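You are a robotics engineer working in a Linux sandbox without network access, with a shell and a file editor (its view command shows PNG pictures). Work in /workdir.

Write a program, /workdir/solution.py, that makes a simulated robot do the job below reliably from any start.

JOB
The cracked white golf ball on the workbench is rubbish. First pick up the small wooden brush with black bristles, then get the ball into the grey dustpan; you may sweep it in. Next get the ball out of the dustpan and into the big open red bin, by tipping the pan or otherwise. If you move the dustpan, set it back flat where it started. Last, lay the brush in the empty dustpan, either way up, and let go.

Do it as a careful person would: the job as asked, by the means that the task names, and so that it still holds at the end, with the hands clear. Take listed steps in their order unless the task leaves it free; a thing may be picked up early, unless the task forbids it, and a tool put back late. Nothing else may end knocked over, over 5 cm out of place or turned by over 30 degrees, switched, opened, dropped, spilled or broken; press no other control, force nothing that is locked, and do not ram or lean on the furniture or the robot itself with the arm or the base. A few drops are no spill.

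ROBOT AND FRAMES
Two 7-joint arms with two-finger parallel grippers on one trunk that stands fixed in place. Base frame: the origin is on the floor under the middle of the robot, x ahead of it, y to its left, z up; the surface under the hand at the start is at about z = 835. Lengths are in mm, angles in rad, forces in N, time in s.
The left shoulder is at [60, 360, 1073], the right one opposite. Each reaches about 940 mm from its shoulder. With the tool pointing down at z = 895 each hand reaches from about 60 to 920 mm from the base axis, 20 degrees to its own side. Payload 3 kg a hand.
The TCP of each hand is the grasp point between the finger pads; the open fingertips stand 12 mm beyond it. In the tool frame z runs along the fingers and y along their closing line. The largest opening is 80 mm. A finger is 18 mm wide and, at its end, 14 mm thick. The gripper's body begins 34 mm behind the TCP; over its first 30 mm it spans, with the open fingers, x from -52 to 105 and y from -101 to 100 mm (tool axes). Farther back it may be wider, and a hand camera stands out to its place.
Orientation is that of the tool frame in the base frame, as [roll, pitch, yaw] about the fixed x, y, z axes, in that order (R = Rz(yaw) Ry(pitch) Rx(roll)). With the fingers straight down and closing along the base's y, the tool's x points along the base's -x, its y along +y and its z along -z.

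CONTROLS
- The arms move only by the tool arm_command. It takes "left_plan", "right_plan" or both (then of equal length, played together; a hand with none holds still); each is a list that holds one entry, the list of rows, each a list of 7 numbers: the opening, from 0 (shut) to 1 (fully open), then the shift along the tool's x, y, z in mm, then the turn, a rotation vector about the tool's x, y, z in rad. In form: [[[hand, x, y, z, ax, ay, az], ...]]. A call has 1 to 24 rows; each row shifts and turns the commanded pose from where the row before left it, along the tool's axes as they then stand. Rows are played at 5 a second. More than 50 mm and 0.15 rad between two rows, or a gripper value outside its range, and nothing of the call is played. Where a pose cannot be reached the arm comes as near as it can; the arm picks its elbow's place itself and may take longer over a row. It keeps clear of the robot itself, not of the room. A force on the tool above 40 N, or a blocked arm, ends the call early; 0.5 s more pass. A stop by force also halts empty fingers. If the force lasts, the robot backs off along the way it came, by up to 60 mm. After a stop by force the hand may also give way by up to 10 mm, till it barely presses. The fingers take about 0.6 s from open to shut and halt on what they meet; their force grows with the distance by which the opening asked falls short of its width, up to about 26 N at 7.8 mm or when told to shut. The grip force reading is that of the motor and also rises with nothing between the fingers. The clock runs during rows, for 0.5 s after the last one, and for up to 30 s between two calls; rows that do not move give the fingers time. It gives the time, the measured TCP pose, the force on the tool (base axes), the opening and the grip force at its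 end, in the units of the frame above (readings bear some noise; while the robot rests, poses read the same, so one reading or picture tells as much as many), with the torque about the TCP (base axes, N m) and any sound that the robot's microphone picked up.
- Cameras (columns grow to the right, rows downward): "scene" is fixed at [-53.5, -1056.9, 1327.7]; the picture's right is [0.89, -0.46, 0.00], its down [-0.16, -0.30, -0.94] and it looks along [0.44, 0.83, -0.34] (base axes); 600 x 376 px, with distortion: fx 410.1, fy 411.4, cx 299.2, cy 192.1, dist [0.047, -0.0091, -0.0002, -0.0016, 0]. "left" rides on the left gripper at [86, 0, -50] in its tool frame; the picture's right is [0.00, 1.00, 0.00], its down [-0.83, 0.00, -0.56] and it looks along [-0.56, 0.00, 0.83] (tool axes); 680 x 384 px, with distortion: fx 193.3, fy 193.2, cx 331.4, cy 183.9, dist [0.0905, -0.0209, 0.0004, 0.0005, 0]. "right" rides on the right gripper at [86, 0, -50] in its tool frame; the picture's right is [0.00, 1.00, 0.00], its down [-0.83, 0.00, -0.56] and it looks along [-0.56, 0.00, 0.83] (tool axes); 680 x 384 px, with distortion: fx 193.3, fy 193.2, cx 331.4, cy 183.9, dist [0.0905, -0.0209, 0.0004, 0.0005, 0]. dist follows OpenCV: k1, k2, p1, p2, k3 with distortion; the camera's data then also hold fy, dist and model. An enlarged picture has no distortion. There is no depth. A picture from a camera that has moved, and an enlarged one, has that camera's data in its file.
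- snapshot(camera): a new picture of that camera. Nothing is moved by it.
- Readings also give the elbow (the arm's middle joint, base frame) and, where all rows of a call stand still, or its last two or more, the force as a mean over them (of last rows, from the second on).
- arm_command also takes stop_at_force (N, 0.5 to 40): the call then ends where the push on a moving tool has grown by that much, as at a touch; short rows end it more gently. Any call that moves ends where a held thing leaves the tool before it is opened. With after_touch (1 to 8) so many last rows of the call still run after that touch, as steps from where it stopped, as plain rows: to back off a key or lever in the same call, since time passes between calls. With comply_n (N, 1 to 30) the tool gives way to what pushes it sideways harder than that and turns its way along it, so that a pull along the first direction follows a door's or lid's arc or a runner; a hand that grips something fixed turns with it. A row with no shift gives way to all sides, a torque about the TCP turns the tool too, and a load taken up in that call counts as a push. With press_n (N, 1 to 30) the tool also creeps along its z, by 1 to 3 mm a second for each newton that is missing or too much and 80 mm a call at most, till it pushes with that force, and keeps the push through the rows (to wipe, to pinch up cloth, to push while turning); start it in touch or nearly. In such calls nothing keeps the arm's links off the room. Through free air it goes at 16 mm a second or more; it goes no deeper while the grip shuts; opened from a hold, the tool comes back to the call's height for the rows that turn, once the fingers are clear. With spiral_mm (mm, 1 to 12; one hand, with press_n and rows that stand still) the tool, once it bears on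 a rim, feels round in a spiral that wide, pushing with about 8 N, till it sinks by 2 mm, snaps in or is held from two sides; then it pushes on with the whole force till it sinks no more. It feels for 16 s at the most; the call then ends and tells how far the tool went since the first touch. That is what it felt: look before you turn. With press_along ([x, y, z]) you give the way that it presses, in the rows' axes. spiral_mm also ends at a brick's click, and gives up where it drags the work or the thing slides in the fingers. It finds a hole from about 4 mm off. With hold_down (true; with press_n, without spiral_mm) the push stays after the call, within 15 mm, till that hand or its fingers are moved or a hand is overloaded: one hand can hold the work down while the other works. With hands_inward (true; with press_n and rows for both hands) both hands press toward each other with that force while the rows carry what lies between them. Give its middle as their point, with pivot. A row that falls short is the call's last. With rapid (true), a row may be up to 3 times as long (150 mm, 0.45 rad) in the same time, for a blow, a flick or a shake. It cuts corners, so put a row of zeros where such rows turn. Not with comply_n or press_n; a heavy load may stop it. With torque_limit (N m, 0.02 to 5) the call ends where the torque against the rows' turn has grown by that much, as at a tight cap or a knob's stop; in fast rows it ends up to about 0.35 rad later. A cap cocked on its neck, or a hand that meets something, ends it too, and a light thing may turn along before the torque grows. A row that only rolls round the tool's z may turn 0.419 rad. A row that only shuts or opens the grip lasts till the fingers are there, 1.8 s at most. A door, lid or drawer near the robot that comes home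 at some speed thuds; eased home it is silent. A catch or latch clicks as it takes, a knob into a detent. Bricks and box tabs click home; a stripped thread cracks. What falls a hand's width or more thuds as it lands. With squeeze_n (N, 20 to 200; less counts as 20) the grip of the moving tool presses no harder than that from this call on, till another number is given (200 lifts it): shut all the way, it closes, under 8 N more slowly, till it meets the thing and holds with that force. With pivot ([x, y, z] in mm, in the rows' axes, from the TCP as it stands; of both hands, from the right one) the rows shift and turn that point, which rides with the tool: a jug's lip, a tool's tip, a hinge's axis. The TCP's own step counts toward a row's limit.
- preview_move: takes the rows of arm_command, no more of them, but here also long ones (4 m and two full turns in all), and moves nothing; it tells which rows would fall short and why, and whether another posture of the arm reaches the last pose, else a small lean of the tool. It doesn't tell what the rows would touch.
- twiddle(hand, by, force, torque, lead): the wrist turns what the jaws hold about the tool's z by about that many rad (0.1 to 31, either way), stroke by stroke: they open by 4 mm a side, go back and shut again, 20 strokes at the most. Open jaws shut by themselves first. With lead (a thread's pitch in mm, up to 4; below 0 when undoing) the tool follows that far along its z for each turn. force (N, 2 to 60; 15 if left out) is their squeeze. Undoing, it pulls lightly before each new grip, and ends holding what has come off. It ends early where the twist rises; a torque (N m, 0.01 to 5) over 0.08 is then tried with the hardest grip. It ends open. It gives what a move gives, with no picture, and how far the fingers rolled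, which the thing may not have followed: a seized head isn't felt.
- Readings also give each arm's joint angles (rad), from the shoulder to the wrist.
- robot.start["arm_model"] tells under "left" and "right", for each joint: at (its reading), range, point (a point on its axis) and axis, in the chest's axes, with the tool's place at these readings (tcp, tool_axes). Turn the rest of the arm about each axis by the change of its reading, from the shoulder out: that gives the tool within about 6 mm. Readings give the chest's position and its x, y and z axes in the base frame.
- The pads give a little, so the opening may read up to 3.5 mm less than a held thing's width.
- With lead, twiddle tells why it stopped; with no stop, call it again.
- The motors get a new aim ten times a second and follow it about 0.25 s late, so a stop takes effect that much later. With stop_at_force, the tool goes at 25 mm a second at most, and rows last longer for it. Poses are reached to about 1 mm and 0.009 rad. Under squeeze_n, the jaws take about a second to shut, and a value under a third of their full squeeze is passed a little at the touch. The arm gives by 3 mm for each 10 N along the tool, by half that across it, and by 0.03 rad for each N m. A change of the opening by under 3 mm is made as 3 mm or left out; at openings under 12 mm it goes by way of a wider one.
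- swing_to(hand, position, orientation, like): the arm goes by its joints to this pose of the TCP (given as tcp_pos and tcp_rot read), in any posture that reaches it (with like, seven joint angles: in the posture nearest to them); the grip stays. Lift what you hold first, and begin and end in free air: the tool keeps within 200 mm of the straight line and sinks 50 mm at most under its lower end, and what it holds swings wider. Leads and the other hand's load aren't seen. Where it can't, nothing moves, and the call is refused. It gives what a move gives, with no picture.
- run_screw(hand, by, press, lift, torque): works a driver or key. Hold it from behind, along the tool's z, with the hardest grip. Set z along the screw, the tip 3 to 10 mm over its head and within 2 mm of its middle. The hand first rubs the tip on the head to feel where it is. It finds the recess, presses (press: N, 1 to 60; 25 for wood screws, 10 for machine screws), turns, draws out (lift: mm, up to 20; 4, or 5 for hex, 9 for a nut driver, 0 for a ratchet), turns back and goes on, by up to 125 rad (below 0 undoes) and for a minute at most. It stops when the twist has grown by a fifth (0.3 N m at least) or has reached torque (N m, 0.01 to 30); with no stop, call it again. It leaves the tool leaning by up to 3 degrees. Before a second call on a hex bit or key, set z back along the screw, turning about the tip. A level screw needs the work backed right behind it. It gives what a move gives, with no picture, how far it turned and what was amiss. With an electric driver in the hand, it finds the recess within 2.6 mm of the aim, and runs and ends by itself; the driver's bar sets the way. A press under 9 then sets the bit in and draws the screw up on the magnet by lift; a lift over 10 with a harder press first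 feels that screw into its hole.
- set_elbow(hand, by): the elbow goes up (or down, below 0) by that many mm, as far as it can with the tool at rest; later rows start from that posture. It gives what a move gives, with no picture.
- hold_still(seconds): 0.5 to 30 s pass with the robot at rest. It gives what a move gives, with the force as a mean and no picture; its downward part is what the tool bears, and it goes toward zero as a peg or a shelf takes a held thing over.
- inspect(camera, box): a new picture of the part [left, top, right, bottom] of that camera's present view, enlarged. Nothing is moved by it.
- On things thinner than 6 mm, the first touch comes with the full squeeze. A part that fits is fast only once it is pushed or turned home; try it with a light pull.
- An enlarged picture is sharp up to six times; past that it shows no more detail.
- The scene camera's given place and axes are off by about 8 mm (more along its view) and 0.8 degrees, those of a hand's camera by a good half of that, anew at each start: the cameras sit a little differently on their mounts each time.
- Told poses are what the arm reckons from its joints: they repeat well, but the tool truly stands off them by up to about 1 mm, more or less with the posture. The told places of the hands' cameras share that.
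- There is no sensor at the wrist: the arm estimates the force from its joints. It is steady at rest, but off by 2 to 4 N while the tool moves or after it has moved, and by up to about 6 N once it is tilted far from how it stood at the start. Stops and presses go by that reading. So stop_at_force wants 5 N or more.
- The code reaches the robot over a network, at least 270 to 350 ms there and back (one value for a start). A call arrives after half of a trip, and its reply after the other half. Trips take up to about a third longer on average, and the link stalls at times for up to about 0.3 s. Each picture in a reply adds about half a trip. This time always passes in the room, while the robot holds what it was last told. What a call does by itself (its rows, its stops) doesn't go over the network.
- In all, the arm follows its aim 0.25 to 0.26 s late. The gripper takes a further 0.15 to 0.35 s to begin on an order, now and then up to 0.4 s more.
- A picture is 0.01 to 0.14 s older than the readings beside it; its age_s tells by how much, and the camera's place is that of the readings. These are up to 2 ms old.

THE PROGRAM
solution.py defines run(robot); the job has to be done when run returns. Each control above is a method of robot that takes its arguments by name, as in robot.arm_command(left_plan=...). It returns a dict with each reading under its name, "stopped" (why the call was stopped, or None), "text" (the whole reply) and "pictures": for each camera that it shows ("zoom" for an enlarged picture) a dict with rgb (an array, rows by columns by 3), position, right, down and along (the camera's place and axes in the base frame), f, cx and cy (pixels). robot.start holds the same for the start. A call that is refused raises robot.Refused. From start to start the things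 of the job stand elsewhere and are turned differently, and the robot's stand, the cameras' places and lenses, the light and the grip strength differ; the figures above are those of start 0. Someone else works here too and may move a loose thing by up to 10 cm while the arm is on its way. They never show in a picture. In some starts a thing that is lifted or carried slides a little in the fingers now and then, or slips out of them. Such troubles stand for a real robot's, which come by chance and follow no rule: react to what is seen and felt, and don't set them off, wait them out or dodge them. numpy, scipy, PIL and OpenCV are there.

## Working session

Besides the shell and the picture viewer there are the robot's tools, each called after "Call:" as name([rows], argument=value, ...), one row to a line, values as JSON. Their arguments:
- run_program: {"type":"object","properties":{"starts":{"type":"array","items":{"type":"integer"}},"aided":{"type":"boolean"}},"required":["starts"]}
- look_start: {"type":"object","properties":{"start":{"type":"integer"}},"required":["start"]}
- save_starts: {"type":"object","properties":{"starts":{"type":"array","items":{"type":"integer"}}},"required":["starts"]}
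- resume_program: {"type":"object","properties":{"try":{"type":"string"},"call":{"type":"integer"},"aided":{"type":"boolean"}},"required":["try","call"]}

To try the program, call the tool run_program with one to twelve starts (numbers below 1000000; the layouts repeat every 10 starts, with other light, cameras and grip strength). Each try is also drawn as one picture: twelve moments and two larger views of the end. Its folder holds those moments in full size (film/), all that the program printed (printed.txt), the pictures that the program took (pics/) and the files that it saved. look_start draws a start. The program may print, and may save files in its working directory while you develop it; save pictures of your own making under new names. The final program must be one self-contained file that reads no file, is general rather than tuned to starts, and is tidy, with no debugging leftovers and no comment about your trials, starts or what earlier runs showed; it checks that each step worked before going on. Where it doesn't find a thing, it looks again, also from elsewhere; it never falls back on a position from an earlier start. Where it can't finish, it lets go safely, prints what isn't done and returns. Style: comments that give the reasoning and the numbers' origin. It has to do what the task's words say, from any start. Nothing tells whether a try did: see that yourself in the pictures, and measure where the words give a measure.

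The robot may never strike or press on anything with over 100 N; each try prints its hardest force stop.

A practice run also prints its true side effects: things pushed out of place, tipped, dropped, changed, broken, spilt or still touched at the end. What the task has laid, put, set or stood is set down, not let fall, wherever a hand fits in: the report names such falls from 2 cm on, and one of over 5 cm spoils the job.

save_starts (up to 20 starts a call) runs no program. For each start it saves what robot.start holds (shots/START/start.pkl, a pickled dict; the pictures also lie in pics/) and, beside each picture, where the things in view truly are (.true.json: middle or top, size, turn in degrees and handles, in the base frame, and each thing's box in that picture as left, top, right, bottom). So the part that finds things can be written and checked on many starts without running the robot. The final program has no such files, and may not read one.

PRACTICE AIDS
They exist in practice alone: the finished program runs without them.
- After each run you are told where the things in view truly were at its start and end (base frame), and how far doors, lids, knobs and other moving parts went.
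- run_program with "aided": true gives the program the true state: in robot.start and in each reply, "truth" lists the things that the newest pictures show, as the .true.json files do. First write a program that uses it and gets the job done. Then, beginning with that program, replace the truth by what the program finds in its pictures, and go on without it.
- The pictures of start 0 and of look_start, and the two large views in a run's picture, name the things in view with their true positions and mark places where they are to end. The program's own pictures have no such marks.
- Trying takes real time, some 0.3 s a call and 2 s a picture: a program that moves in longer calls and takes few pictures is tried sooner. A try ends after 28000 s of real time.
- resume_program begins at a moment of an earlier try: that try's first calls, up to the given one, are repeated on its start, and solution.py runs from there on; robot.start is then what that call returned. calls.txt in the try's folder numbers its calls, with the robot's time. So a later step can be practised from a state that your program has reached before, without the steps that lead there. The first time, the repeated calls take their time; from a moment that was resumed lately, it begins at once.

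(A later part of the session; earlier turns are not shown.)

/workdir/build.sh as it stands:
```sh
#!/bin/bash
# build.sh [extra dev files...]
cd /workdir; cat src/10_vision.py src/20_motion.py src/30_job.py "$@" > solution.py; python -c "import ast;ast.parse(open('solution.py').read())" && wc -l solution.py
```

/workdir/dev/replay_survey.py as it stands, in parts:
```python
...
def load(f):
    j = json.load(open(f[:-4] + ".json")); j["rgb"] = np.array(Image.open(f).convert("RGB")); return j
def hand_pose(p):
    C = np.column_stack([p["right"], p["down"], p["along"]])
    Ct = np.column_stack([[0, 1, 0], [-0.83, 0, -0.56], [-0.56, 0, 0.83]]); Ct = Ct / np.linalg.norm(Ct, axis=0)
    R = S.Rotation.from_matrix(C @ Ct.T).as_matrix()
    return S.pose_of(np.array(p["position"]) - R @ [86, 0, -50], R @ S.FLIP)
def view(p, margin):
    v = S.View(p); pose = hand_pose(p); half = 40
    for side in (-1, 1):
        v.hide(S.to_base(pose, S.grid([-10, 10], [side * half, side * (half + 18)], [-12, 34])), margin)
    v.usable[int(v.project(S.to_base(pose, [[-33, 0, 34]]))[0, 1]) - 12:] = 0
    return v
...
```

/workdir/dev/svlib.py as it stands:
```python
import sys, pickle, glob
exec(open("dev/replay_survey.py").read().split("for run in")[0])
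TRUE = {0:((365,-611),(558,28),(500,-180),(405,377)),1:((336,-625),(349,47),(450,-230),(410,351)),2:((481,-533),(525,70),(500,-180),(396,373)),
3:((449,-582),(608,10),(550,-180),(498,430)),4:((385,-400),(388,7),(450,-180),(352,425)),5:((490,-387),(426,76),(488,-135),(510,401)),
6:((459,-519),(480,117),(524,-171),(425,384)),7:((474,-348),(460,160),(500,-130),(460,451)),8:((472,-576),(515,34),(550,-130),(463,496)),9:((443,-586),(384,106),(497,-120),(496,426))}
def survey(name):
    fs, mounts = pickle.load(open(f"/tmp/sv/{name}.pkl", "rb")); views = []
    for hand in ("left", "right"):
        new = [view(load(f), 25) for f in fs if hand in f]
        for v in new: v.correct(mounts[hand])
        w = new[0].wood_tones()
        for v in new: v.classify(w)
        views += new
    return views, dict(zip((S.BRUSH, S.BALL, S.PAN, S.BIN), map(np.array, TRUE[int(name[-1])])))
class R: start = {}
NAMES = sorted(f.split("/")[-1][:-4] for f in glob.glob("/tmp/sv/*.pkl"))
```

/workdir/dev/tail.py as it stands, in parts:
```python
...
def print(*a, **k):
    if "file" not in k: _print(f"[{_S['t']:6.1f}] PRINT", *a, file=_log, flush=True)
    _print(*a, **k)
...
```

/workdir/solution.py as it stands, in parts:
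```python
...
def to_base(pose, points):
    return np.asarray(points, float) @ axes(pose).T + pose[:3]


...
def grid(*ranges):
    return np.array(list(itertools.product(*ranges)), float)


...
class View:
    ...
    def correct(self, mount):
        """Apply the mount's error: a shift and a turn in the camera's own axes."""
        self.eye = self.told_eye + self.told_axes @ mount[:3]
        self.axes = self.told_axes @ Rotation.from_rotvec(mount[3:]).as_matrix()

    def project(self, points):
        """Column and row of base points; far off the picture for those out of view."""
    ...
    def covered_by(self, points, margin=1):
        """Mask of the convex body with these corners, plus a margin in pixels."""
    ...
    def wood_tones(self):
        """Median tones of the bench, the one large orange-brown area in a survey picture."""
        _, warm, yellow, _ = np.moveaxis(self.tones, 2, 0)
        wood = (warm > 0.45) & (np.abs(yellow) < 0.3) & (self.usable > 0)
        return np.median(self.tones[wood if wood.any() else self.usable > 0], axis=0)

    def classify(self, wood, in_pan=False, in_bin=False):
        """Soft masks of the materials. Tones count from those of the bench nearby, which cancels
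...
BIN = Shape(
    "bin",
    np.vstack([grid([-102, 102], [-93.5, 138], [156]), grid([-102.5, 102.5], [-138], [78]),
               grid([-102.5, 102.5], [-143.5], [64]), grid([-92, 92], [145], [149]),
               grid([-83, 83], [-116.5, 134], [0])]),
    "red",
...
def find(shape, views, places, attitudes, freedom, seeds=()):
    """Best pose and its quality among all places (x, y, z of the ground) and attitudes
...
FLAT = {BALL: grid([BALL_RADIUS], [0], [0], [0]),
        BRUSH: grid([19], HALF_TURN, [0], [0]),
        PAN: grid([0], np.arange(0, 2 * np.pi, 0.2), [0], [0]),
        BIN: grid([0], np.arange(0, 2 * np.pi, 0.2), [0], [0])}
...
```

Call:
run_program(starts=[324,325,328,329], aided=true)

```text
start 324: the program ran to its end; ended at 325 s after 149 calls; force stops 0; side effects: none; picture: runs/033_start324/film.png
truly, at the start (base frame, mm): shoe brush middle [385.0, -400.0, 854.0], turned 167.0 degrees; cracked golf ball middle [388.0, 7.0, 856.0], turned 109.0 degrees; dustpan top [450.0, -180.0, 840.0], turned 0.0 degrees; red bin middle [352.0, 425.0, 913.0], turned 5.0 degrees; tester lever middle [844.0, 80.0, 1089.0], turned to -0.0 degrees (shut 0.0, open 88.0); sponge middle [575.0, 120.0, 851.0]; ball sleeve middle [935.0, 90.0, 1440.0], turned 0.0 degrees; used golf ball middle [640.0, 320.0, 860.0], turned -20.0 degrees; used-ball tray middle [615.0, 300.0, 849.0], turned -90.0 degrees; used golf ball middle [593.0, 354.0, 860.0], turned -90.0 degrees
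truly, at the end (base frame, mm): shoe brush middle [462.0, -181.0, 858.0], turned -90.0 degrees; cracked golf ball middle [377.0, 433.0, 862.0], turned -171.0 degrees; dustpan top [450.0, -180.0, 840.0], turned 0.0 degrees; red bin middle [352.0, 425.0, 913.0], turned 5.0 degrees; used golf ball middle [593.0, 354.0, 860.0], turned -90.0 degrees; dustpan middle [412.0, -180.0, 867.0], turned 0.0 degrees; used golf ball middle [640.0, 320.0, 860.0], turned -20.0 degrees; used-ball tray middle [615.0, 300.0, 849.0], turned -90.0 degrees
truly, parts that move: tester lever turns from 0 (shut) to 88 (open) degrees: -0 at the start, -0 to -0 on the way, -0 at the end; ball washer lid turns from 0 (shut) to 105 (open) degrees: -0 at the start, -0 to -0 on the way, -0 at the end; ball washer crank turns from 0 (shut) to 360 (open) degrees: -0 at the start, -0 to -0 on the way, -0 at the end; bench scale tare button slides from 0 (shut) to 2 (open) mm: -0 at the start, -0 to -0 on the way, -0 at the end; right bench door turns from 0 (shut) to 100 (open) degrees: 0 at the start, 0 to 0 on the way, 0 at the end; left bench door turns from 0 (shut) to 100 (open) degrees: 0 at the start, 0 to 0 on the way, 0 at the end; top left drawer slides from 0 (shut) to 400 (open) mm: 0 at the start, 0 to 0 on the way, 0 at the end; second left drawer slides from 0 (shut) to 400 (open) mm: 0 at the start, 0 to 0 on the way, 0 at the end
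The job is done.

start 325: the program ran to its end; ended at 358 s after 149 calls; force stops 0; side effects: none; picture: runs/033_start325/film.png
truly, at the start (base frame, mm): shoe brush middle [490.0, -387.0, 854.0], turned 150.0 degrees; cracked golf ball middle [426.0, 76.0, 856.0], turned -106.0 degrees; dustpan top [488.0, -135.0, 840.0], turned -176.0 degrees; red bin middle [510.0, 401.0, 913.0], turned 0.0 degrees; tester lever middle [944.0, 80.0, 1089.0], turned to -0.0 degrees (shut 0.0, open 88.0); sponge middle [675.0, 120.0, 851.0]; dustpan middle [526.0, -132.0, 867.0], turned -176.0 degrees
truly, at the end (base frame, mm): shoe brush middle [475.0, -139.0, 858.0], turned -85.0 degrees; cracked golf ball middle [537.0, 406.0, 862.0], turned -28.0 degrees; dustpan top [488.0, -135.0, 840.0], turned -176.0 degrees; red bin middle [510.0, 401.0, 913.0], turned 0.0 degrees; dustpan middle [526.0, -132.0, 867.0], turned -176.0 degrees
truly, parts that move: tester lever turns from 0 (shut) to 88 (open) degrees: -0 at the start, -0 to -0 on the way, -0 at the end; ball washer lid turns from 0 (shut) to 105 (open) degrees: -0 at the start, -0 to -0 on the way, -0 at the end; ball washer crank turns from 0 (shut) to 360 (open) degrees: -0 at the start, -0 to -0 on the way, -0 at the end; bench scale tare button slides from 0 (shut) to 2 (open) mm: -0 at the start, -0 to -0 on the way, -0 at the end; right bench door turns from 0 (shut) to 100 (open) degrees: 0 at the start, 0 to 0 on the way, 0 at the end; top left drawer slides from 0 (shut) to 400 (open) mm: 0 at the start, 0 to 0 on the way, 0 at the end; left bench door turns from 0 (shut) to 100 (open) degrees: 0 at the start, 0 to 0 on the way, 0 at the end; second left drawer slides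 from 0 (shut) to 400 (open) mm: 0 at the start, 0 to 0 on the way, 0 at the end
The job is done.

start 328: the program ran to its end; ended at 334 s after 148 calls; force stops 0; side effects: none; picture: runs/033_start328/film.png
truly, at the start (base frame, mm): shoe brush middle [472.0, -576.0, 854.0], turned 158.0 degrees; cracked golf ball middle [515.0, 34.0, 856.0], turned 109.0 degrees; dustpan top [550.0, -130.0, 840.0], turned 0.0 degrees; red bin middle [463.0, 496.0, 913.0], turned 13.0 degrees; sponge middle [675.0, 170.0, 851.0]; dustpan middle [512.0, -130.0, 867.0], turned 0.0 degrees; ink pad middle [840.0, -340.0, 843.0], turned -90.0 degrees; rubber stamp middle [820.0, -185.0, 873.0], turned -85.0 degrees; bench scale middle [760.0, -500.0, 844.0], turned -90.0 degrees; bench scale tare button middle [674.0, -555.0, 854.0], slid to -0.0 (shut 0.0, open 2.0)
truly, at the end (base frame, mm): shoe brush middle [563.0, -130.0, 858.0], turned -90.0 degrees; cracked golf ball middle [487.0, 507.0, 862.0], turned -178.0 degrees; dustpan top [550.0, -130.0, 840.0], turned 0.0 degrees; red bin middle [463.0, 496.0, 913.0], turned 13.0 degrees; dustpan middle [512.0, -130.0, 867.0], turned 0.0 degrees
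truly, parts that move: bench scale tare button slides from 0 (shut) to 2 (open) mm: -0 at the start, -0 to -0 on the way, -0 at the end; tester lever turns from 0 (shut) to 88 (open) degrees: -0 at the start, -0 to -0 on the way, -0 at the end; ball washer lid turns from 0 (shut) to 105 (open) degrees: -0 at the start, -0 to -0 on the way, -0 at the end; top right drawer slides from 0 (shut) to 400 (open) mm: 0 at the start, 0 to 0 on the way, 0 at the end; dryer dial turns from 0 (shut) to 180 (open) degrees: 0 at the start, 0 to 0 on the way, 0 at the end; second right drawer slides from 0 (shut) to 400 (open) mm: 0 at the start, 0 to 0 on the way, 0 at the end; top left drawer slides from 0 (shut) to 400 (open) mm: 0 at the start, 0 to 0 on the way, 0 at the end; ball washer crank turns from 0 (shut) to 360 (open) degrees: -0 at the start, -0 to -0 on the way, -0 at the end
The job is done.

start 329: the program ran to its end; ended at 342 s after 157 calls; force stops 0; side effects: none; picture: runs/033_start329/film.png
truly, at the start (base frame, mm): shoe brush middle [443.0, -586.0, 854.0], turned 22.0 degrees; cracked golf ball middle [384.0, 106.0, 856.0], turned 72.0 degrees; dustpan top [497.0, -120.0, 840.0], turned 81.0 degrees; red bin middle [496.0, 426.0, 913.0], turned -11.0 degrees; sponge middle [675.0, 170.0, 851.0]; tester lever middle [944.0, 130.0, 1089.0], turned to -0.0 degrees (shut 0.0, open 88.0); dustpan middle [491.0, -157.0, 867.0], turned 81.0 degrees; used-ball tray middle [715.0, 350.0, 849.0], turned -90.0 degrees; used golf ball middle [740.0, 370.0, 860.0], turned -20.0 degrees; used golf ball middle [693.0, 404.0, 860.0], turned -90.0 degrees
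truly, at the end (base frame, mm): shoe brush middle [500.0, -107.0, 858.0], turned -9.0 degrees; cracked golf ball middle [523.0, 429.0, 862.0], turned 127.0 degrees; dustpan top [497.0, -120.0, 840.0], turned 81.0 degrees; red bin middle [496.0, 426.0, 913.0], turned -11.0 degrees; dustpan middle [491.0, -157.0, 867.0], turned 81.0 degrees
truly, parts that move: tester lever turns from 0 (shut) to 88 (open) degrees: -0 at the start, -0 to -0 on the way, -0 at the end; ball washer lid turns from 0 (shut) to 105 (open) degrees: -0 at the start, -0 to -0 on the way, -0 at the end; bench scale tare button slides from 0 (shut) to 2 (open) mm: -0 at the start, -0 to -0 on the way, -0 at the end; top right drawer slides from 0 (shut) to 400 (open) mm: 0 at the start, 0 to 0 on the way, 0 at the end; dryer dial turns from 0 (shut) to 180 (open) degrees: 0 at the start, 0 to 0 on the way, 0 at the end; second right drawer slides from 0 (shut) to 400 (open) mm: 0 at the start, 0 to 0 on the way, 0 at the end; left bench door turns from 0 (shut) to 100 (open) degrees: 0 at the start, 0 to 0 on the way, 0 at the end; top left drawer slides from 0 (shut) to 400 (open) mm: 0 at the start, 0 to 0 on the way, 0 at the end
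Trouble: the brush slipped out of the right hand
The job is done.
```

```bash
cd /workdir && ./build.sh && for r in runs/033_*; do echo $r; grep -E "FIND (bin|dustpan)|preview|Trouble" $r/dev.log | sed -E 's/\[ *[0-9.-]+ +[0-9.-]+ +835[^]]*\]//' | cut -c1-110; done
```

```text
1194 solution.py
runs/033_start324
[  33.7] FIND bin v0-9  q=0.76 err [-0.4  1.4  0. ] 0.0 tilt 0.0 9.1s
[  33.7] FIND dustpan v0-9  q=0.92 err [-1.3  1.1  0. ] -0.1 tilt 0.0 7.4s
[ 131.3] FIND dustpan v18-20  q=0.97 err [-1.2 -0.2  0. ] -0.0 tilt 0.0 1.4s
[ 162.3] FIND dustpan v23-25  q=0.96 err [-1.2 -0.4  0. ] -0.1 tilt 0.0 1.5s
[ 217.3] FIND bin v30-32  q=0.92 err [-1.2 -0.   0. ] -0.2 tilt 0.0 2.0s
[ 251.1] FIND bin v35-37  q=0.88 err [-1.  -0.1  0. ] -0.1 tilt 0.0 1.8s
[ 278.2] FIND dustpan v39-41  q=0.96 err [-1.1 -0.3  0. ] -0.1 tilt 0.0 1.5s
[ 317.2] FIND dustpan v44-46  q=0.85 err [-0.3  1.1  0. ] -0.1 tilt 0.0 1.3s
runs/033_start325
[  35.2] FIND bin v0-9  q=0.89 err [ 0.9 -1.   0. ] -0.3 tilt 0.0 7.8s
[  35.2] FIND dustpan v0-9  q=0.74 err [-2.1 -0.4  0. ] 0.3 tilt 0.0 7.3s
[ 138.1] FIND dustpan v17-19  q=0.80 err [-1.7 -1.8  0. ] 0.2 tilt 0.0 1.7s
[ 173.7] FIND dustpan v22-24  q=0.79 err [-1.6 -1.8  0. ] 0.2 tilt 0.0 2.0s
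[ 227.6] FIND bin v29-31  q=0.86 err [ 0.7 -1.7  0. ] -0.2 tilt 0.0 1.8s
[ 262.9] FIND bin v34-36  q=0.86 err [ 0.8 -1.7  0. ] -0.1 tilt 0.0 1.7s
[ 301.1] FIND dustpan v38-40  q=0.79 err [-1.4 -1.7  0. ] 0.2 tilt 0.0 1.7s
[ 349.2] FIND dustpan v43-45  q=0.74 err [-1.9 -0.1  0. ] 0.4 tilt 0.0 1.7s
runs/033_start328
[  34.3] FIND bin v0-9  q=0.86 err [ 1.  -0.7  0. ] 0.2 tilt 0.0 8.1s
[  34.3] FIND dustpan v0-9  q=0.82 err [-0.9  1.5  0. ] -0.0 tilt 0.0 7.4s
[ 130.0] FIND dustpan v17-19  q=0.96 err [-0.  -0.4  0. ] 0.0 tilt 0.0 1.5s
[ 162.8] FIND dustpan v22-24  q=0.96 err [-0.2 -0.4  0. ] -0.0 tilt 0.0 1.7s
[ 220.0] FIND bin v29-31  q=0.94 err [-0.3 -0.3  0. ] 0.2 tilt 0.0 1.9s
[ 254.2] FIND bin v34-36  q=0.91 err [-0.3 -0.4  0. ] 0.2 tilt 0.0 1.9s
[ 286.5] FIND dustpan v38-40  q=0.96 err [-0.  -0.5  0. ] -0.1 tilt 0.0 1.6s
[ 326.3] FIND dustpan v43-45  q=0.83 err [0. 1. 0.] -0.0 tilt 0.0 1.6s
runs/033_start329
[  33.8] FIND bin v0-9  q=0.88 err [1.  1.5 0. ] 0.3 tilt 0.0 7.6s
[  33.8] FIND dustpan v0-9  q=0.79 err [0.7 0.4 0. ] 0.2 tilt 0.0 7.4s
[  84.2] PRINT Trouble: the brush slipped out of the right hand
[ 147.2] FIND dustpan v20-22  q=0.78 err [1.4 0.8 0. ] 0.0 tilt 0.0 1.5s
[ 175.5] FIND dustpan v25-27  q=0.75 err [1.5 0.7 0. ] 0.0 tilt 0.0 1.8s
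[ 226.1] FIND bin v32-34  q=0.91 err [0.7 1.2 0. ] 0.0 tilt 0.0 1.9s
[ 260.0] FIND bin v37-39  q=0.89 err [0.7 1.2 0. ] 0.1 tilt 0.0 1.8s
[ 290.1] FIND dustpan v41-43  q=0.75 err [1.5 0.7 0. ] 0.1 tilt 0.0 1.8s
[ 333.0] FIND dustpan v46-48  q=0.72 err [-0.5  0.3  0. ] -0.1 tilt 0.0 1.8s
```

```bash
cd /workdir && export OMP_NUM_THREADS=1 && md5sum solution.py && wc -l solution.py && cat > /tmp/inbin3.py <<'EOF'
exec(open("dev/svlib.py").read())
import cv2
out = []
for name in NAMES:
    fs, mounts = pickle.load(open(f"/tmp/sv/{name}.pkl", "rb"))
    wood = view(load(fs[0]), 25).wood_tones(); T = np.array(TRUE[int(name[-1])][3])
    c = [f for f in sorted(glob.glob(f"runs/{name}/pics/*left.png"))][6:]
    c = [f for f in c if abs(hand_pose(load(f))[2] - 1028) < 8 and np.linalg.norm(hand_pose(load(f))[:2] - T) < 60]
    p = load(c[0]); v = view(p, 5); v.correct(mounts["left"]); h = hand_pose(p)
    places = S.grid(h[0] + np.arange(-250, 250, 5), h[1] + np.arange(-250, 250, 5), [840.5])
    d = np.linalg.norm(places[:, :2] - h[:2], axis=1)
    mask = v.covered_by(S.to_base(np.r_[T, 835, np.radians([2,0,0,4,5,0,-4,0,13,-11][int(name[-1])]), 0, 0], S.BIN.points))
    r = []
    for m in (False, mask):
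        v.classify(wood, False, m)
        r += [S.find(S.BALL, [v], places[d < 60], S.FLAT[S.BALL], S.SLIDE), S.find(S.BALL, [v], places[d > 60], S.FLAT[S.BALL], S.SLIDE)]
    if r[3][1] > 0.12 or r[2][1] < 0.8:
        print(name, f"true {r[0][1]:.2f} -> {r[2][1]:.2f}; other {r[1][1]:.2f} -> {r[3][1]:.2f}", None if r[3][0] is None else r[3][0][:2], "ball", r[2][0][:2])
        im = p["rgb"].copy()
        if r[3][0] is not None: cv2.circle(im, tuple(v.project(r[3][0][None, :3])[0].astype(int).tolist()), 22, (0, 255, 0), 1)
        out.append((r[3][1], im))
out.sort(key=lambda o: -o[0]); Image.fromarray(np.hstack([o[1] for o in out[:2]])).save("/tmp/inbin3.png")
EOF
python /tmp/inbin3.py solution.py
```

```text
9616a066cdede093b2b4d2aadc267145  solution.py
1194 solution.py
027_start117 true 0.75 -> 1.00; other 0.69 -> 0.64 [710.5 229.3] ball [485.4 453.7]
027_start119 true 0.72 -> 1.00; other 0.14 -> 0.14 [352.9 203.4] ball [523.8 429.2]
029_start20232 true 0.52 -> 0.77; other 0.01 -> 0.21 [296.5 168.5] ball [421.7 381.6]
030_start20565 true 0.36 -> 0.62; other 0.00 -> 0.00 [640.1 210.1] ball [537.9 406.1]
```

View /tmp/inbin3.png

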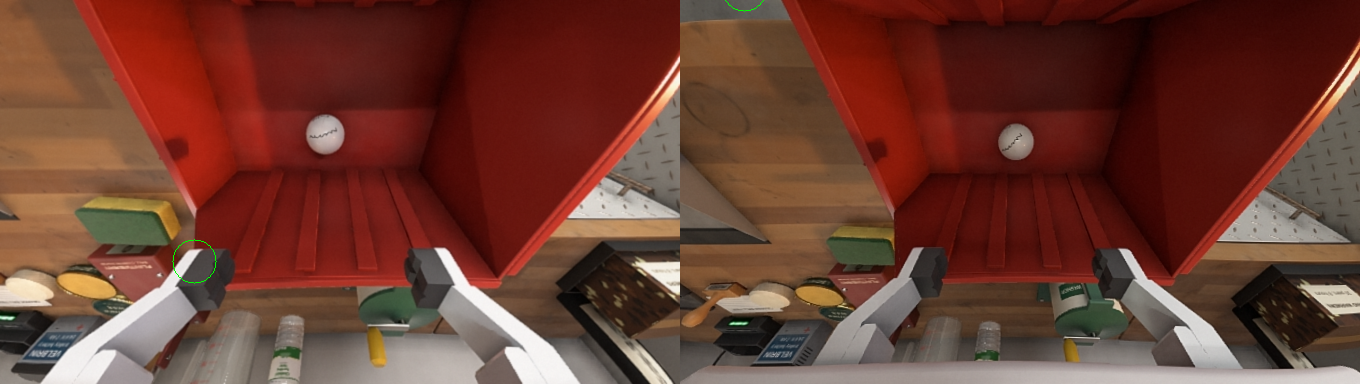

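```bash
cd /workdir && md5sum solution.py && wc -l solution.py && cat src/10_vision.py src/20_motion.py src/30_job.py | md5sum && cat build.sh && ls
```

```text
9616a066cdede093b2b4d2aadc267145  solution.py
1194 solution.py
9616a066cdede093b2b4d2aadc267145  -
#!/bin/bash
# build.sh [extra dev files...]
cd /workdir; cat src/10_vision.py src/20_motion.py src/30_job.py "$@" > solution.py; python -c "import ast;ast.parse(open('solution.py').read())" && wc -l solution.py
build.sh
dev
final_a7016.py
final_e7471.py
pics
runs
shots
solution.py
src
src_v009
src_v026
start0
v
```

```bash
cd /workdir && sed -n 1,420p solution.py
```

```text
"""Brush in one hand; the other takes the ball to the dustpan and on to the bin.

The job allows any way of getting the ball into the pan and out again, so it is
lifted and set down by hand and the pan never has to move. All things are found
by fitting their outlines to the hand cameras' pictures, after the cameras have
been calibrated on the bench's own texture. Lengths are in mm, angles in rad.
A pose is [x, y, z, yaw, pitch, roll] in the base frame.
"""
import itertools
from collections import namedtuple
from contextlib import suppress

import cv2
import numpy as np
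from scipy.ndimage import (binary_opening, distance_transform_edt, label, map_coordinates,
                           maximum_filter1d)
from scipy.optimize import least_squares
from scipy.spatial import ConvexHull
from scipy.spatial.transform import Rotation

BENCH = 835.0           # the given height of the bench
BALL_RADIUS = 21.35     # a golf ball is 42.7 mm across


# ---------------------------------------------------------------- geometry

def axes(pose):
    """Rotation matrix of a pose, or of many."""
    return Rotation.from_euler("ZYX", np.asarray(pose)[..., 3:]).as_matrix()


def to_base(pose, points):
    return np.asarray(points, float) @ axes(pose).T + pose[:3]


def to_local(pose, points):
    return (np.asarray(points, float) - pose[:3]) @ axes(pose)


def pose_of(position, rotation):
    return np.r_[position, Rotation.from_matrix(rotation).as_euler("ZYX")]


def pose_in(frame, pose):
    return pose_of(to_local(frame, pose[:3]), axes(frame).T @ axes(pose))


def pose_from(frame, local):
    return pose_of(to_base(frame, local[:3]), axes(frame) @ axes(local))


def wrap(angle, period=2 * np.pi):
    return (angle + period / 2) % period - period / 2


def unit(vectors):
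    return vectors / np.maximum(np.linalg.norm(vectors, axis=-1, keepdims=True), 1e-9)


def grid(*ranges):
    return np.array(list(itertools.product(*ranges)), float)


def ring(radius, count, first=0):
    """Points evenly round a level circle, the first at this angle."""
    turns = first + np.arange(count) * 2 * np.pi / count
    return radius * np.column_stack([np.cos(turns), np.sin(turns), np.zeros(count)])


def ramp(value, low, high):
    return np.clip((value - low) / (high - low), 0, 1)


# ---------------------------------------------------------------- pictures

class View:
    """One picture of a hand camera, with its geometry and its colours."""

    def __init__(self, picture):
        self.matrix = np.array([[picture["f"], 0, picture["cx"]],
                                [0, picture.get("fy", picture["f"]), picture["cy"]],
                                [0, 0, 1.0]])
        self.dist = np.array(picture.get("dist", np.zeros(5)), float)
        self.told_eye = np.array(picture["position"], float)
        self.told_axes = Rotation.from_matrix(np.column_stack(
            [picture["right"], picture["down"], picture["along"]])).as_matrix()
        self.correct(np.zeros(6))
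        # In logarithms, shade and exposure only add a constant to all three channels.
        rgb = np.asarray(picture["rgb"], np.float32)
        self.log = np.log(cv2.GaussianBlur(rgb, (0, 0), 0.8) + 4)
        r, g, b = np.moveaxis(self.log, 2, 0)
        self.tones = np.dstack([(r + g + b) / 3, r - b, 2 * g - r - b, r - g])
        self.usable = np.ones(rgb.shape[:2], np.uint8)
        self.colours = {}

    def correct(self, mount):
        """Apply the mount's error: a shift and a turn in the camera's own axes."""
        self.eye = self.told_eye + self.told_axes @ mount[:3]
        self.axes = self.told_axes @ Rotation.from_rotvec(mount[3:]).as_matrix()

    def project(self, points):
        """Column and row of base points; far off the picture for those out of view."""
        p = (np.asarray(points, float) - self.eye) @ self.axes
        depth = np.maximum(p[..., 2], 1e-3)
        x, y = p[..., 0] / depth, p[..., 1] / depth
        r2 = x * x + y * y
        k1, k2, p1, p2, k3 = self.dist
        radial = 1 + r2 * (k1 + r2 * (k2 + r2 * k3))
        u = self.matrix[0, 0] * (x * radial + 2 * p1 * x * y + p2 * (r2 + 2 * x * x))
        v = self.matrix[1, 1] * (y * radial + 2 * p2 * x * y + p1 * (r2 + 2 * y * y))
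        pixels = np.stack([u, v], -1) + self.matrix[:2, 2]
        pixels[r2 > 4] = -1e4       # past the picture's corners the lens model folds back
        return pixels

    def pixel_size(self, points):
        return np.linalg.norm(points - self.eye, axis=-1) / self.matrix[0, 0]

    def sample(self, images, points):
        """Whether each point is in plain view, and each image's value there."""
        pixels = self.project(points)
        where = [pixels[..., 1], pixels[..., 0]]
        return [map_coordinates(self.usable, where, order=0) > 0,
                *(map_coordinates(image, where, order=1) for image in images)]

    def covered_by(self, points, margin=1):
        """Mask of the convex body with these corners, plus a margin in pixels."""
        mask, pixels = np.zeros_like(self.usable), self.project(points)
        pixels = pixels[pixels[:, 0] > -1e3].astype(np.int32)
        if len(pixels) > 2:
            outline = cv2.convexHull(pixels)
            cv2.fillConvexPoly(mask, outline, 1)
            cv2.polylines(mask, [outline], True, 1, 2 * margin)
        return mask > 0

    def hide(self, points, margin=5):
        self.usable[self.covered_by(points, margin)] = 0

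    def wood_tones(self):
        """Median tones of the bench, the one large orange-brown area in a survey picture."""
        _, warm, yellow, _ = np.moveaxis(self.tones, 2, 0)
        wood = (warm > 0.45) & (np.abs(yellow) < 0.3) & (self.usable > 0)
        return np.median(self.tones[wood if wood.any() else self.usable > 0], axis=0)

    def classify(self, wood, in_pan=False, in_bin=False):
        """Soft masks of the materials. Tones count from those of the bench nearby, which cancels
        the camera's cast and the lamps' colours; each ramp lies between two materials' values.
        Wood within the mask `in_pan` is not the bench but the brush; `in_bin` masks the bin's shade."""
        tones = self.tones - wood
        is_wood = (np.abs(tones[..., 1]) < 0.3) & (np.abs(tones[..., 2]) < 0.25) & (self.usable > in_pan)
        sums = np.dstack([tones[..., :3] * is_wood[..., None], is_wood]).astype(np.float32)
        px_per_mm = self.matrix[0, 0] / (self.eye[2] - BENCH)
        sums = cv2.resize(sums, None, fx=1 / 8, fy=1 / 8, interpolation=cv2.INTER_AREA)
        sums = cv2.GaussianBlur(sums, (0, 0), 70 * px_per_mm / 8)       # wider than the brush
        tones[..., :3] -= cv2.resize(sums[..., :3] / (sums[..., 3:] + 0.02), is_wood.shape[::-1])
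        light, warm, yellow, red = np.moveaxis(tones, 2, 0)
        yellow = cv2.GaussianBlur(yellow, (0, 0), 1.0)      # faint, so grain matters
        plain = ramp(np.abs(yellow), 0.4, 0.25)             # neither red nor green nor yellow
        # Warmth: -0.55 for grey and white, up to -0.3 where a warm lamp strikes them, 0 for wood.
        grey = ramp(warm, -0.15, -0.4) * plain
        # Lightness: ball 0.85, pan floor and brush back 0.3, pan lip -0.5, bristles -0.75.
        tuft = np.ones((2 * int(3 * px_per_mm) + 1,) * 2)    # lit tufts alternate with dark gaps
        bristles = ramp(cv2.morphologyEx(light, cv2.MORPH_OPEN, tuft), -0.3, -0.6) * plain
        # Yellowness: 0.09 for the brush's back, within 0.04 of zero for the bench's planks.
        beech = ramp(yellow + 0.2 * light, 0.01, 0.11) * ramp(warm, -0.35, -0.15) * plain
        beech = np.maximum(beech, ramp(warm, -0.38, -0.16) * plain * in_pan)
        self.colours = {
            "grey": grey, "beech": beech, "bristles": bristles,
            "light grey": grey * ramp(light, -0.25, 0.1),
            "dark grey": grey * ramp(light, 0.0, -0.3),
            "white": grey * ramp(light + 0.5 * in_bin, 0.0, 0.85),      # the shade takes up to 0.5
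            "brush": np.maximum(beech, bristles),
            "red": ramp(red, 0.2, 0.6),                     # bin 0.7 and more, bench 0
            "wood": ramp(warm, -0.45, -0.3) * plain,
        }


# ---------------------------------------------------------------- calibration

def match_patch(patch, window):
    """Offset of the patch from the window's middle, to a part of a pixel, or None."""
    s = cv2.matchTemplate(window, patch, cv2.TM_CCOEFF_NORMED)
    i, j = np.unravel_index(s.argmax(), s.shape)
    if s[i, j] < 0.85 or min(i, j) == 0 or max(i, j) == len(s) - 1:
        return None
    s9 = s[i - 1:i + 2, j - 1:j + 2]
    cross = (s9[2, 2] + s9[0, 0] - s9[2, 0] - s9[0, 2]) / 4
    bend = -np.array([[s9[2, 1] + s9[0, 1] - 2 * s9[1, 1], cross],
                      [cross, s9[1, 2] + s9[1, 0] - 2 * s9[1, 1]]])
    if np.linalg.eigvalsh(bend)[0] < 0.006:     # a ridge, such as a plank's edge, fixes no point
        return None
    slope = np.array([s9[2, 1] - s9[0, 1], s9[1, 2] - s9[1, 0]]) / 2
    return np.array([i, j]) - len(s) // 2 + np.clip(np.linalg.solve(bend, slope), -1, 1)


def track_marks(views, reach):
    """Rays (mark, view, xyz; camera axes) to marks seen thrice or more, and which exist.
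    Drawn as plans of the bench the pictures look alike, so plain correlation pairs them."""
    step, half = 1.5, 12        # about one picture pixel; patches of 37 mm
    middle = np.mean([view.eye for view in views], axis=0)
    xs, ys = np.arange(250, 950, step), middle[1] + np.arange(-480, 480, step)
    plane = np.stack([*np.meshgrid(xs, ys, indexing="ij"), np.full((len(xs), len(ys)), BENCH)], -1)
    span = half + reach
    plans = []
    for view in views:
        seen, light = view.sample([view.tones[..., 0]], plane)
        clear = cv2.erode(seen.astype(np.uint8), np.ones((2 * span + 3,) * 2), borderValue=0)
        plans.append((cv2.GaussianBlur(light, (0, 0), 1.0), clear))
    tracks = []
    for plan, clear in plans:
        marks = cv2.goodFeaturesToTrack(plan, 250, 0.0005, 14, mask=clear, blockSize=13)
        for c, r in ([] if marks is None else marks.reshape(-1, 2).astype(int)):
            patch = plan[r - half:r + half + 1, c - half:c + half + 1]
            track = np.full((len(views), 3), np.nan)
            for k, (other, other_clear) in enumerate(plans):
                window = other[r - span:r + span + 1, c - span:c + span + 1]
                shift = match_patch(patch, window) if other_clear[r, c] else None
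                if shift is not None:
                    spot = plane[r, c] + np.r_[shift * step, 0]
                    track[k] = unit(spot - views[k].eye) @ views[k].axes
            if np.isfinite(track[:, 0]).sum() >= 3:
                tracks.append(track)
    tracks = np.array(tracks).reshape(-1, len(views), 3)
    return np.nan_to_num(tracks), np.isfinite(tracks[..., 0])


def calibrate(views):
    """The mount's error that makes one camera's views agree and puts the marks on the bench,
    or None if there are too few marks. The views are left corrected by that error."""
    spread = np.array([5, 5, 5, 0.008, 0.008, 0.008])       # the mounts' stated scatter

    def misfit(mount, rays, seen, height_noise):
        for view in views:
            view.correct(mount)
        eyes = np.array([view.eye for view in views])
        dirs = np.stack([rays[:, k] @ view.axes.T for k, view in enumerate(views)], 1)
        across = (np.eye(3) - dirs[..., :, None] * dirs[..., None, :]) * seen[..., None, None]
        marks = np.linalg.solve(across.sum(1), np.einsum("nvij,vj->ni", across, eyes)[..., None])
        ray_errors = (unit(marks[:, None, :, 0] - eyes) - dirs)[seen]
        # Rays are good to 0.3 px, or 0.0015 rad. Marks on things fall out as outliers.
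        return np.r_[ray_errors.ravel() / 0.0015, mount / spread, (marks[:, 2, 0] - BENCH) / height_noise]

    mount = np.zeros(6)
    # At first the mount's error shifts the plans by up to 25 mm, afterwards by a few.
    for reach, height_noise in ((16, 6.0), (6, 1.0)):
        rays, seen = track_marks(views, reach)
        if len(rays) < 20:
            return None
        fit = least_squares(misfit, mount, loss="cauchy", x_scale=spread, args=(rays, seen, height_noise))
        mount = fit.x
        for view in views:
            view.correct(mount)
    return mount


# ---------------------------------------------------------------- shapes

class Shape:
    """A rigid thing: its convex outline, its colour, and patches that tell its sides apart."""

    shows = [1, 1, 1, 1, 1, 1]      # which numbers of a pose the outline can tell

    def __init__(self, name, corners, colour, patches, step, solid=None):
        self.name, self.corners, self.colour, self.step = name, np.array(corners, float), colour, step
        self.patches = patches      # (colour, points, the normal they are seen from)
        hull = ConvexHull(self.corners)
        rows = []
        for i, j in itertools.combinations(range(len(hull.simplices)), 2):
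            ends = np.intersect1d(hull.simplices[i], hull.simplices[j])
            normals = hull.equations[[i, j], :3]
            if len(ends) == 2 and normals[0] @ normals[1] < 0.999:
                a, b = self.corners[ends]
                count = int(round(np.linalg.norm(b - a) / step))
                rows += [[a + (b - a) * (k + 0.5) / count, unit(b - a), *normals] for k in range(count)]
        rows = np.array([row for row in rows if solid is None or solid(row[0])])
        self.points, self.along, self.face_a, self.face_b = np.moveaxis(rows, 1, 0)

    def outline(self, eyes):
        """Outline points and outward normals for each eye, all in the thing's own frame,
        as flat lists with the eye's index. An edge is outline if just one of its faces is seen."""
        rays = self.points - eyes[:, None]
        eye, k = np.nonzero((rays * self.face_a).sum(2) * (rays * self.face_b).sum(2) < 0)
        normals = unit(np.cross(self.along[k], rays[eye, k]))
        outward = np.sign((normals * (self.face_a + self.face_b)[k]).sum(1))
        return eye, self.points[k], normals * outward[:, None]


class Sphere(Shape):
    shows = [1, 1, 1, 0, 0, 0]

    def __init__(self, name, radius, colour, step):
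        self.name, self.radius, self.colour, self.step = name, radius, colour, step
        self.corners = self.points = radius * unit(np.delete(grid(*[[-1, 0, 1]] * 3), 13, axis=0))
        self.patches = [(colour, grid([-7, 7], [-7, 7], [0]), None)]

    def outline(self, eyes):
        turn = np.linspace(0, 2 * np.pi, 36, endpoint=False)[:, None, None]
        sight = unit(eyes)
        across = unit(np.cross(sight, [0.6, 0.8, 0]))
        lean = self.radius / np.linalg.norm(eyes, axis=1, keepdims=True)    # perspective
        radial = np.cos(turn) * across + np.sin(turn) * np.cross(sight, across)
        normals = (radial * np.sqrt(np.maximum(1 - lean ** 2, 0)) + lean * sight).reshape(-1, 3)
        return np.tile(np.arange(len(eyes)), len(turn)), self.radius * normals, normals


def wire(*corners):
    """Points 6 mm apart along the lines through these corners."""
    corners = np.array(corners, float)
    return np.vstack([np.linspace(a, b, int(np.linalg.norm(b - a) / 6) + 2)
                      for a, b in zip(corners, corners[1:])])


# The sizes are the things' own, triangulated from pictures to about 2 mm.
BALL = Sphere("ball", BALL_RADIUS, "white", step=5)

# Origin in the middle, x along it. An 18 mm back with rounded edges on 20 mm bristles.
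BRUSH = Shape(
    "brush",
    np.vstack([grid([-71.5, 71.5], [-19, 19], [18.7]), grid([-74.3, 74.3], [-22.7, 22.7], [13.5, 4]),
               grid([-67, 67], [-20.6, 20.6], [-19])]),
    "brush",
    [("beech", grid(np.linspace(-60, 60, 7), [-11, 11], [19]), [0, 0, 1]),
     ("bristles", grid(np.linspace(-60, 60, 7), [-11, 11], [-19]), [0, 0, -1]),
     *[(colour, grid(np.linspace(-60, 60, 7), [side * 22], [z]), [0, side, 0])
       for side in (-1, 1) for colour, z in (("beech", 10), ("bristles", -11))]],
    step=9)

# Origin on the bench under the middle of the floor, x towards the dark lip.
PAN = Shape(
    "dustpan",
    np.vstack([grid([-84, -30], [-123, 123], [47.5]), grid([-84], [-120, 120], [0]),
               grid([131.5], [-122, 122], [0])]),
    "grey",
    [("light grey", grid([0, 30, 60], [-70, 0, 70], [4]), None),
     ("dark grey", grid([97, 110, 122], [-80, -40, 40, 80], [5]), None),
     ("grey", grid(np.linspace(-190, -100, 6), [0], [50]), None)],
    step=16)
PAN_HANDLE = grid([-211, -84], [-13, 13], [32, 64])

# Origin on the bench under its middle, y from the low front to the back wall.
BIN = Shape(
    "bin",
    np.vstack([grid([-102, 102], [-93.5, 138], [156]), grid([-102.5, 102.5], [-138], [78]),
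               grid([-102.5, 102.5], [-143.5], [64]), grid([-92, 92], [145], [149]),
               grid([-83, 83], [-116.5, 134], [0])]),
    "red",
    [("red", grid([-50, 0, 50], [-80, 0, 80], [70]), None)],
    step=16,
    solid=lambda p: not (abs(p[0]) < 100 and p[1] < 0 and p[2] > 150))     # open at the front

# What a hand from above could meet on each thing: its upper edges, inside and out.
RIMS = {
    BALL: BALL.corners,
    BRUSH: BRUSH.points,
    PAN: np.vstack([
        wire([131, 121, 4], [-30, 121, 49], [-84, 121, 49], [-84, -121, 49], [-30, -121, 49], [131, -121, 4]),
        wire([-69, -115, 49], [-69, 115, 49]),                                  # the comb's teeth
        wire([85, -121, 10], [85, 121, 10]),                                    # the lip's ridge
        wire([-84, -12, 58], [-211, -12, 64], [-211, 12, 64], [-84, 12, 58])]),  # the handle
    BIN: np.vstack([
        wire([w, front, 80], [w, -94, 157], [w, back, 157], [-w, back, 157], [-w, -94, 157],
             [-w, front, 80], [w, front, 80]) for w, front, back in ((91, -130, 132), (104, -145, 145))] + [
        wire([w, front, z], [w, 132, z], [-w, 132, z], [-w, front, z], [w, front, z])
        for w, front, z in ((80, -118, 20), (83, -126, 55), (87, -126, 80), (89, -110, 115))]),
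}
# Each vessel's floor: its height over the bench, and its lowest and highest x and y.
FLOORS = {PAN: (3.5, [-84, -121], [90, 121]), BIN: (5.5, [-85, -120], [85, 134])}


# ---------------------------------------------------------------- fitting

def score(shape, views, poses, width):
    """How well each pose explains the views, from 0 to 1: the thing's colour has to end
    within `width` of the outline, and the patches have to show their colours."""
    poses = np.atleast_2d(poses)
    n, turns = len(poses), axes(poses)
    contrast, shown, total = np.zeros(n), np.zeros(n), np.zeros(n)
    hits, tries = np.zeros(n), np.zeros(n)
    for view in views:
        eyes = np.einsum("ni,nij->nj", view.eye - poses[:, :3], turns)
        k, points, normals = shape.outline(eyes)
        points = np.einsum("nij,nj->ni", turns[k], points) + poses[k, :3]
        normals = np.einsum("nij,nj->ni", turns[k], normals)
        normals *= np.maximum(width, 2 * view.pixel_size(points))[:, None]      # blur is 2 px
        seen, colour = view.sample([view.colours[shape.colour]], [points - normals, points + normals])
        seen = seen.all(0)
        contrast += np.bincount(k, (colour[0] - colour[1]) * seen, n)
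        shown += np.bincount(k, seen, n)
        total += np.bincount(k, minlength=n)
        for name, spots, normal in shape.patches:
            seen, colour = view.sample([view.colours[name]],
                                       np.einsum("nij,kj->nki", turns, spots) + poses[:, None, :3])
            weight = seen * (1 if normal is None else np.maximum(unit(eyes[:, None] - spots) @ normal, 0))
            hits += (colour * weight).sum(1)
            tries += weight.sum(1)
    # A thing that is less than half in view can't be vouched for in full.
    return np.maximum(contrast, 0) / np.maximum(shown, 0.45 * total + 1) * hits / (tries + 1e-6)


def edges(shape, views, pose, reach):
    """The picture's edges near the outline, as rows of: outline point (own frame), normal,
    distance of the edge along it, its noise. Also how many outline points are in view."""
    found, shown = [], 0
    for view in views:
        _, local, normals = shape.outline(to_local(pose, view.eye)[None])
        points, normals = to_base(pose, local), normals @ axes(pose).T
        pixel = view.pixel_size(points)
        offsets = np.maximum(reach, 3 * pixel)[:, None] * np.linspace(-1, 1, 25)
        line = points[:, None] + offsets[..., None] * normals[:, None]
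        gap = pixel[:, None, None] * normals[:, None]
        seen, colour, *log = view.sample(
            [view.colours[shape.colour], *np.moveaxis(view.log, 2, 0)], [line - gap, line + gap])
        # The colour's end tells which edge is meant; the plain step in the picture is
        # sharper, and is all there is where a thing lies on its own kind of colour.
        step = np.linalg.norm([channel[0] - channel[1] for channel in log], axis=0)
        edge = colour[0] - colour[1] + 0.7 * np.tanh(step / 0.5)
        peak = np.maximum(edge - 0.8 * edge.max(1, keepdims=True), 0) * (
            np.abs(np.arange(25) - edge.argmax(1)[:, None]) <= 4)
        shift = (peak * offsets).sum(1) / (peak.sum(1) + 1e-9)
        noise = np.maximum(0.7 * pixel, 0.5) + 0.15 * reach
        seen = seen.all((0, 2))
```

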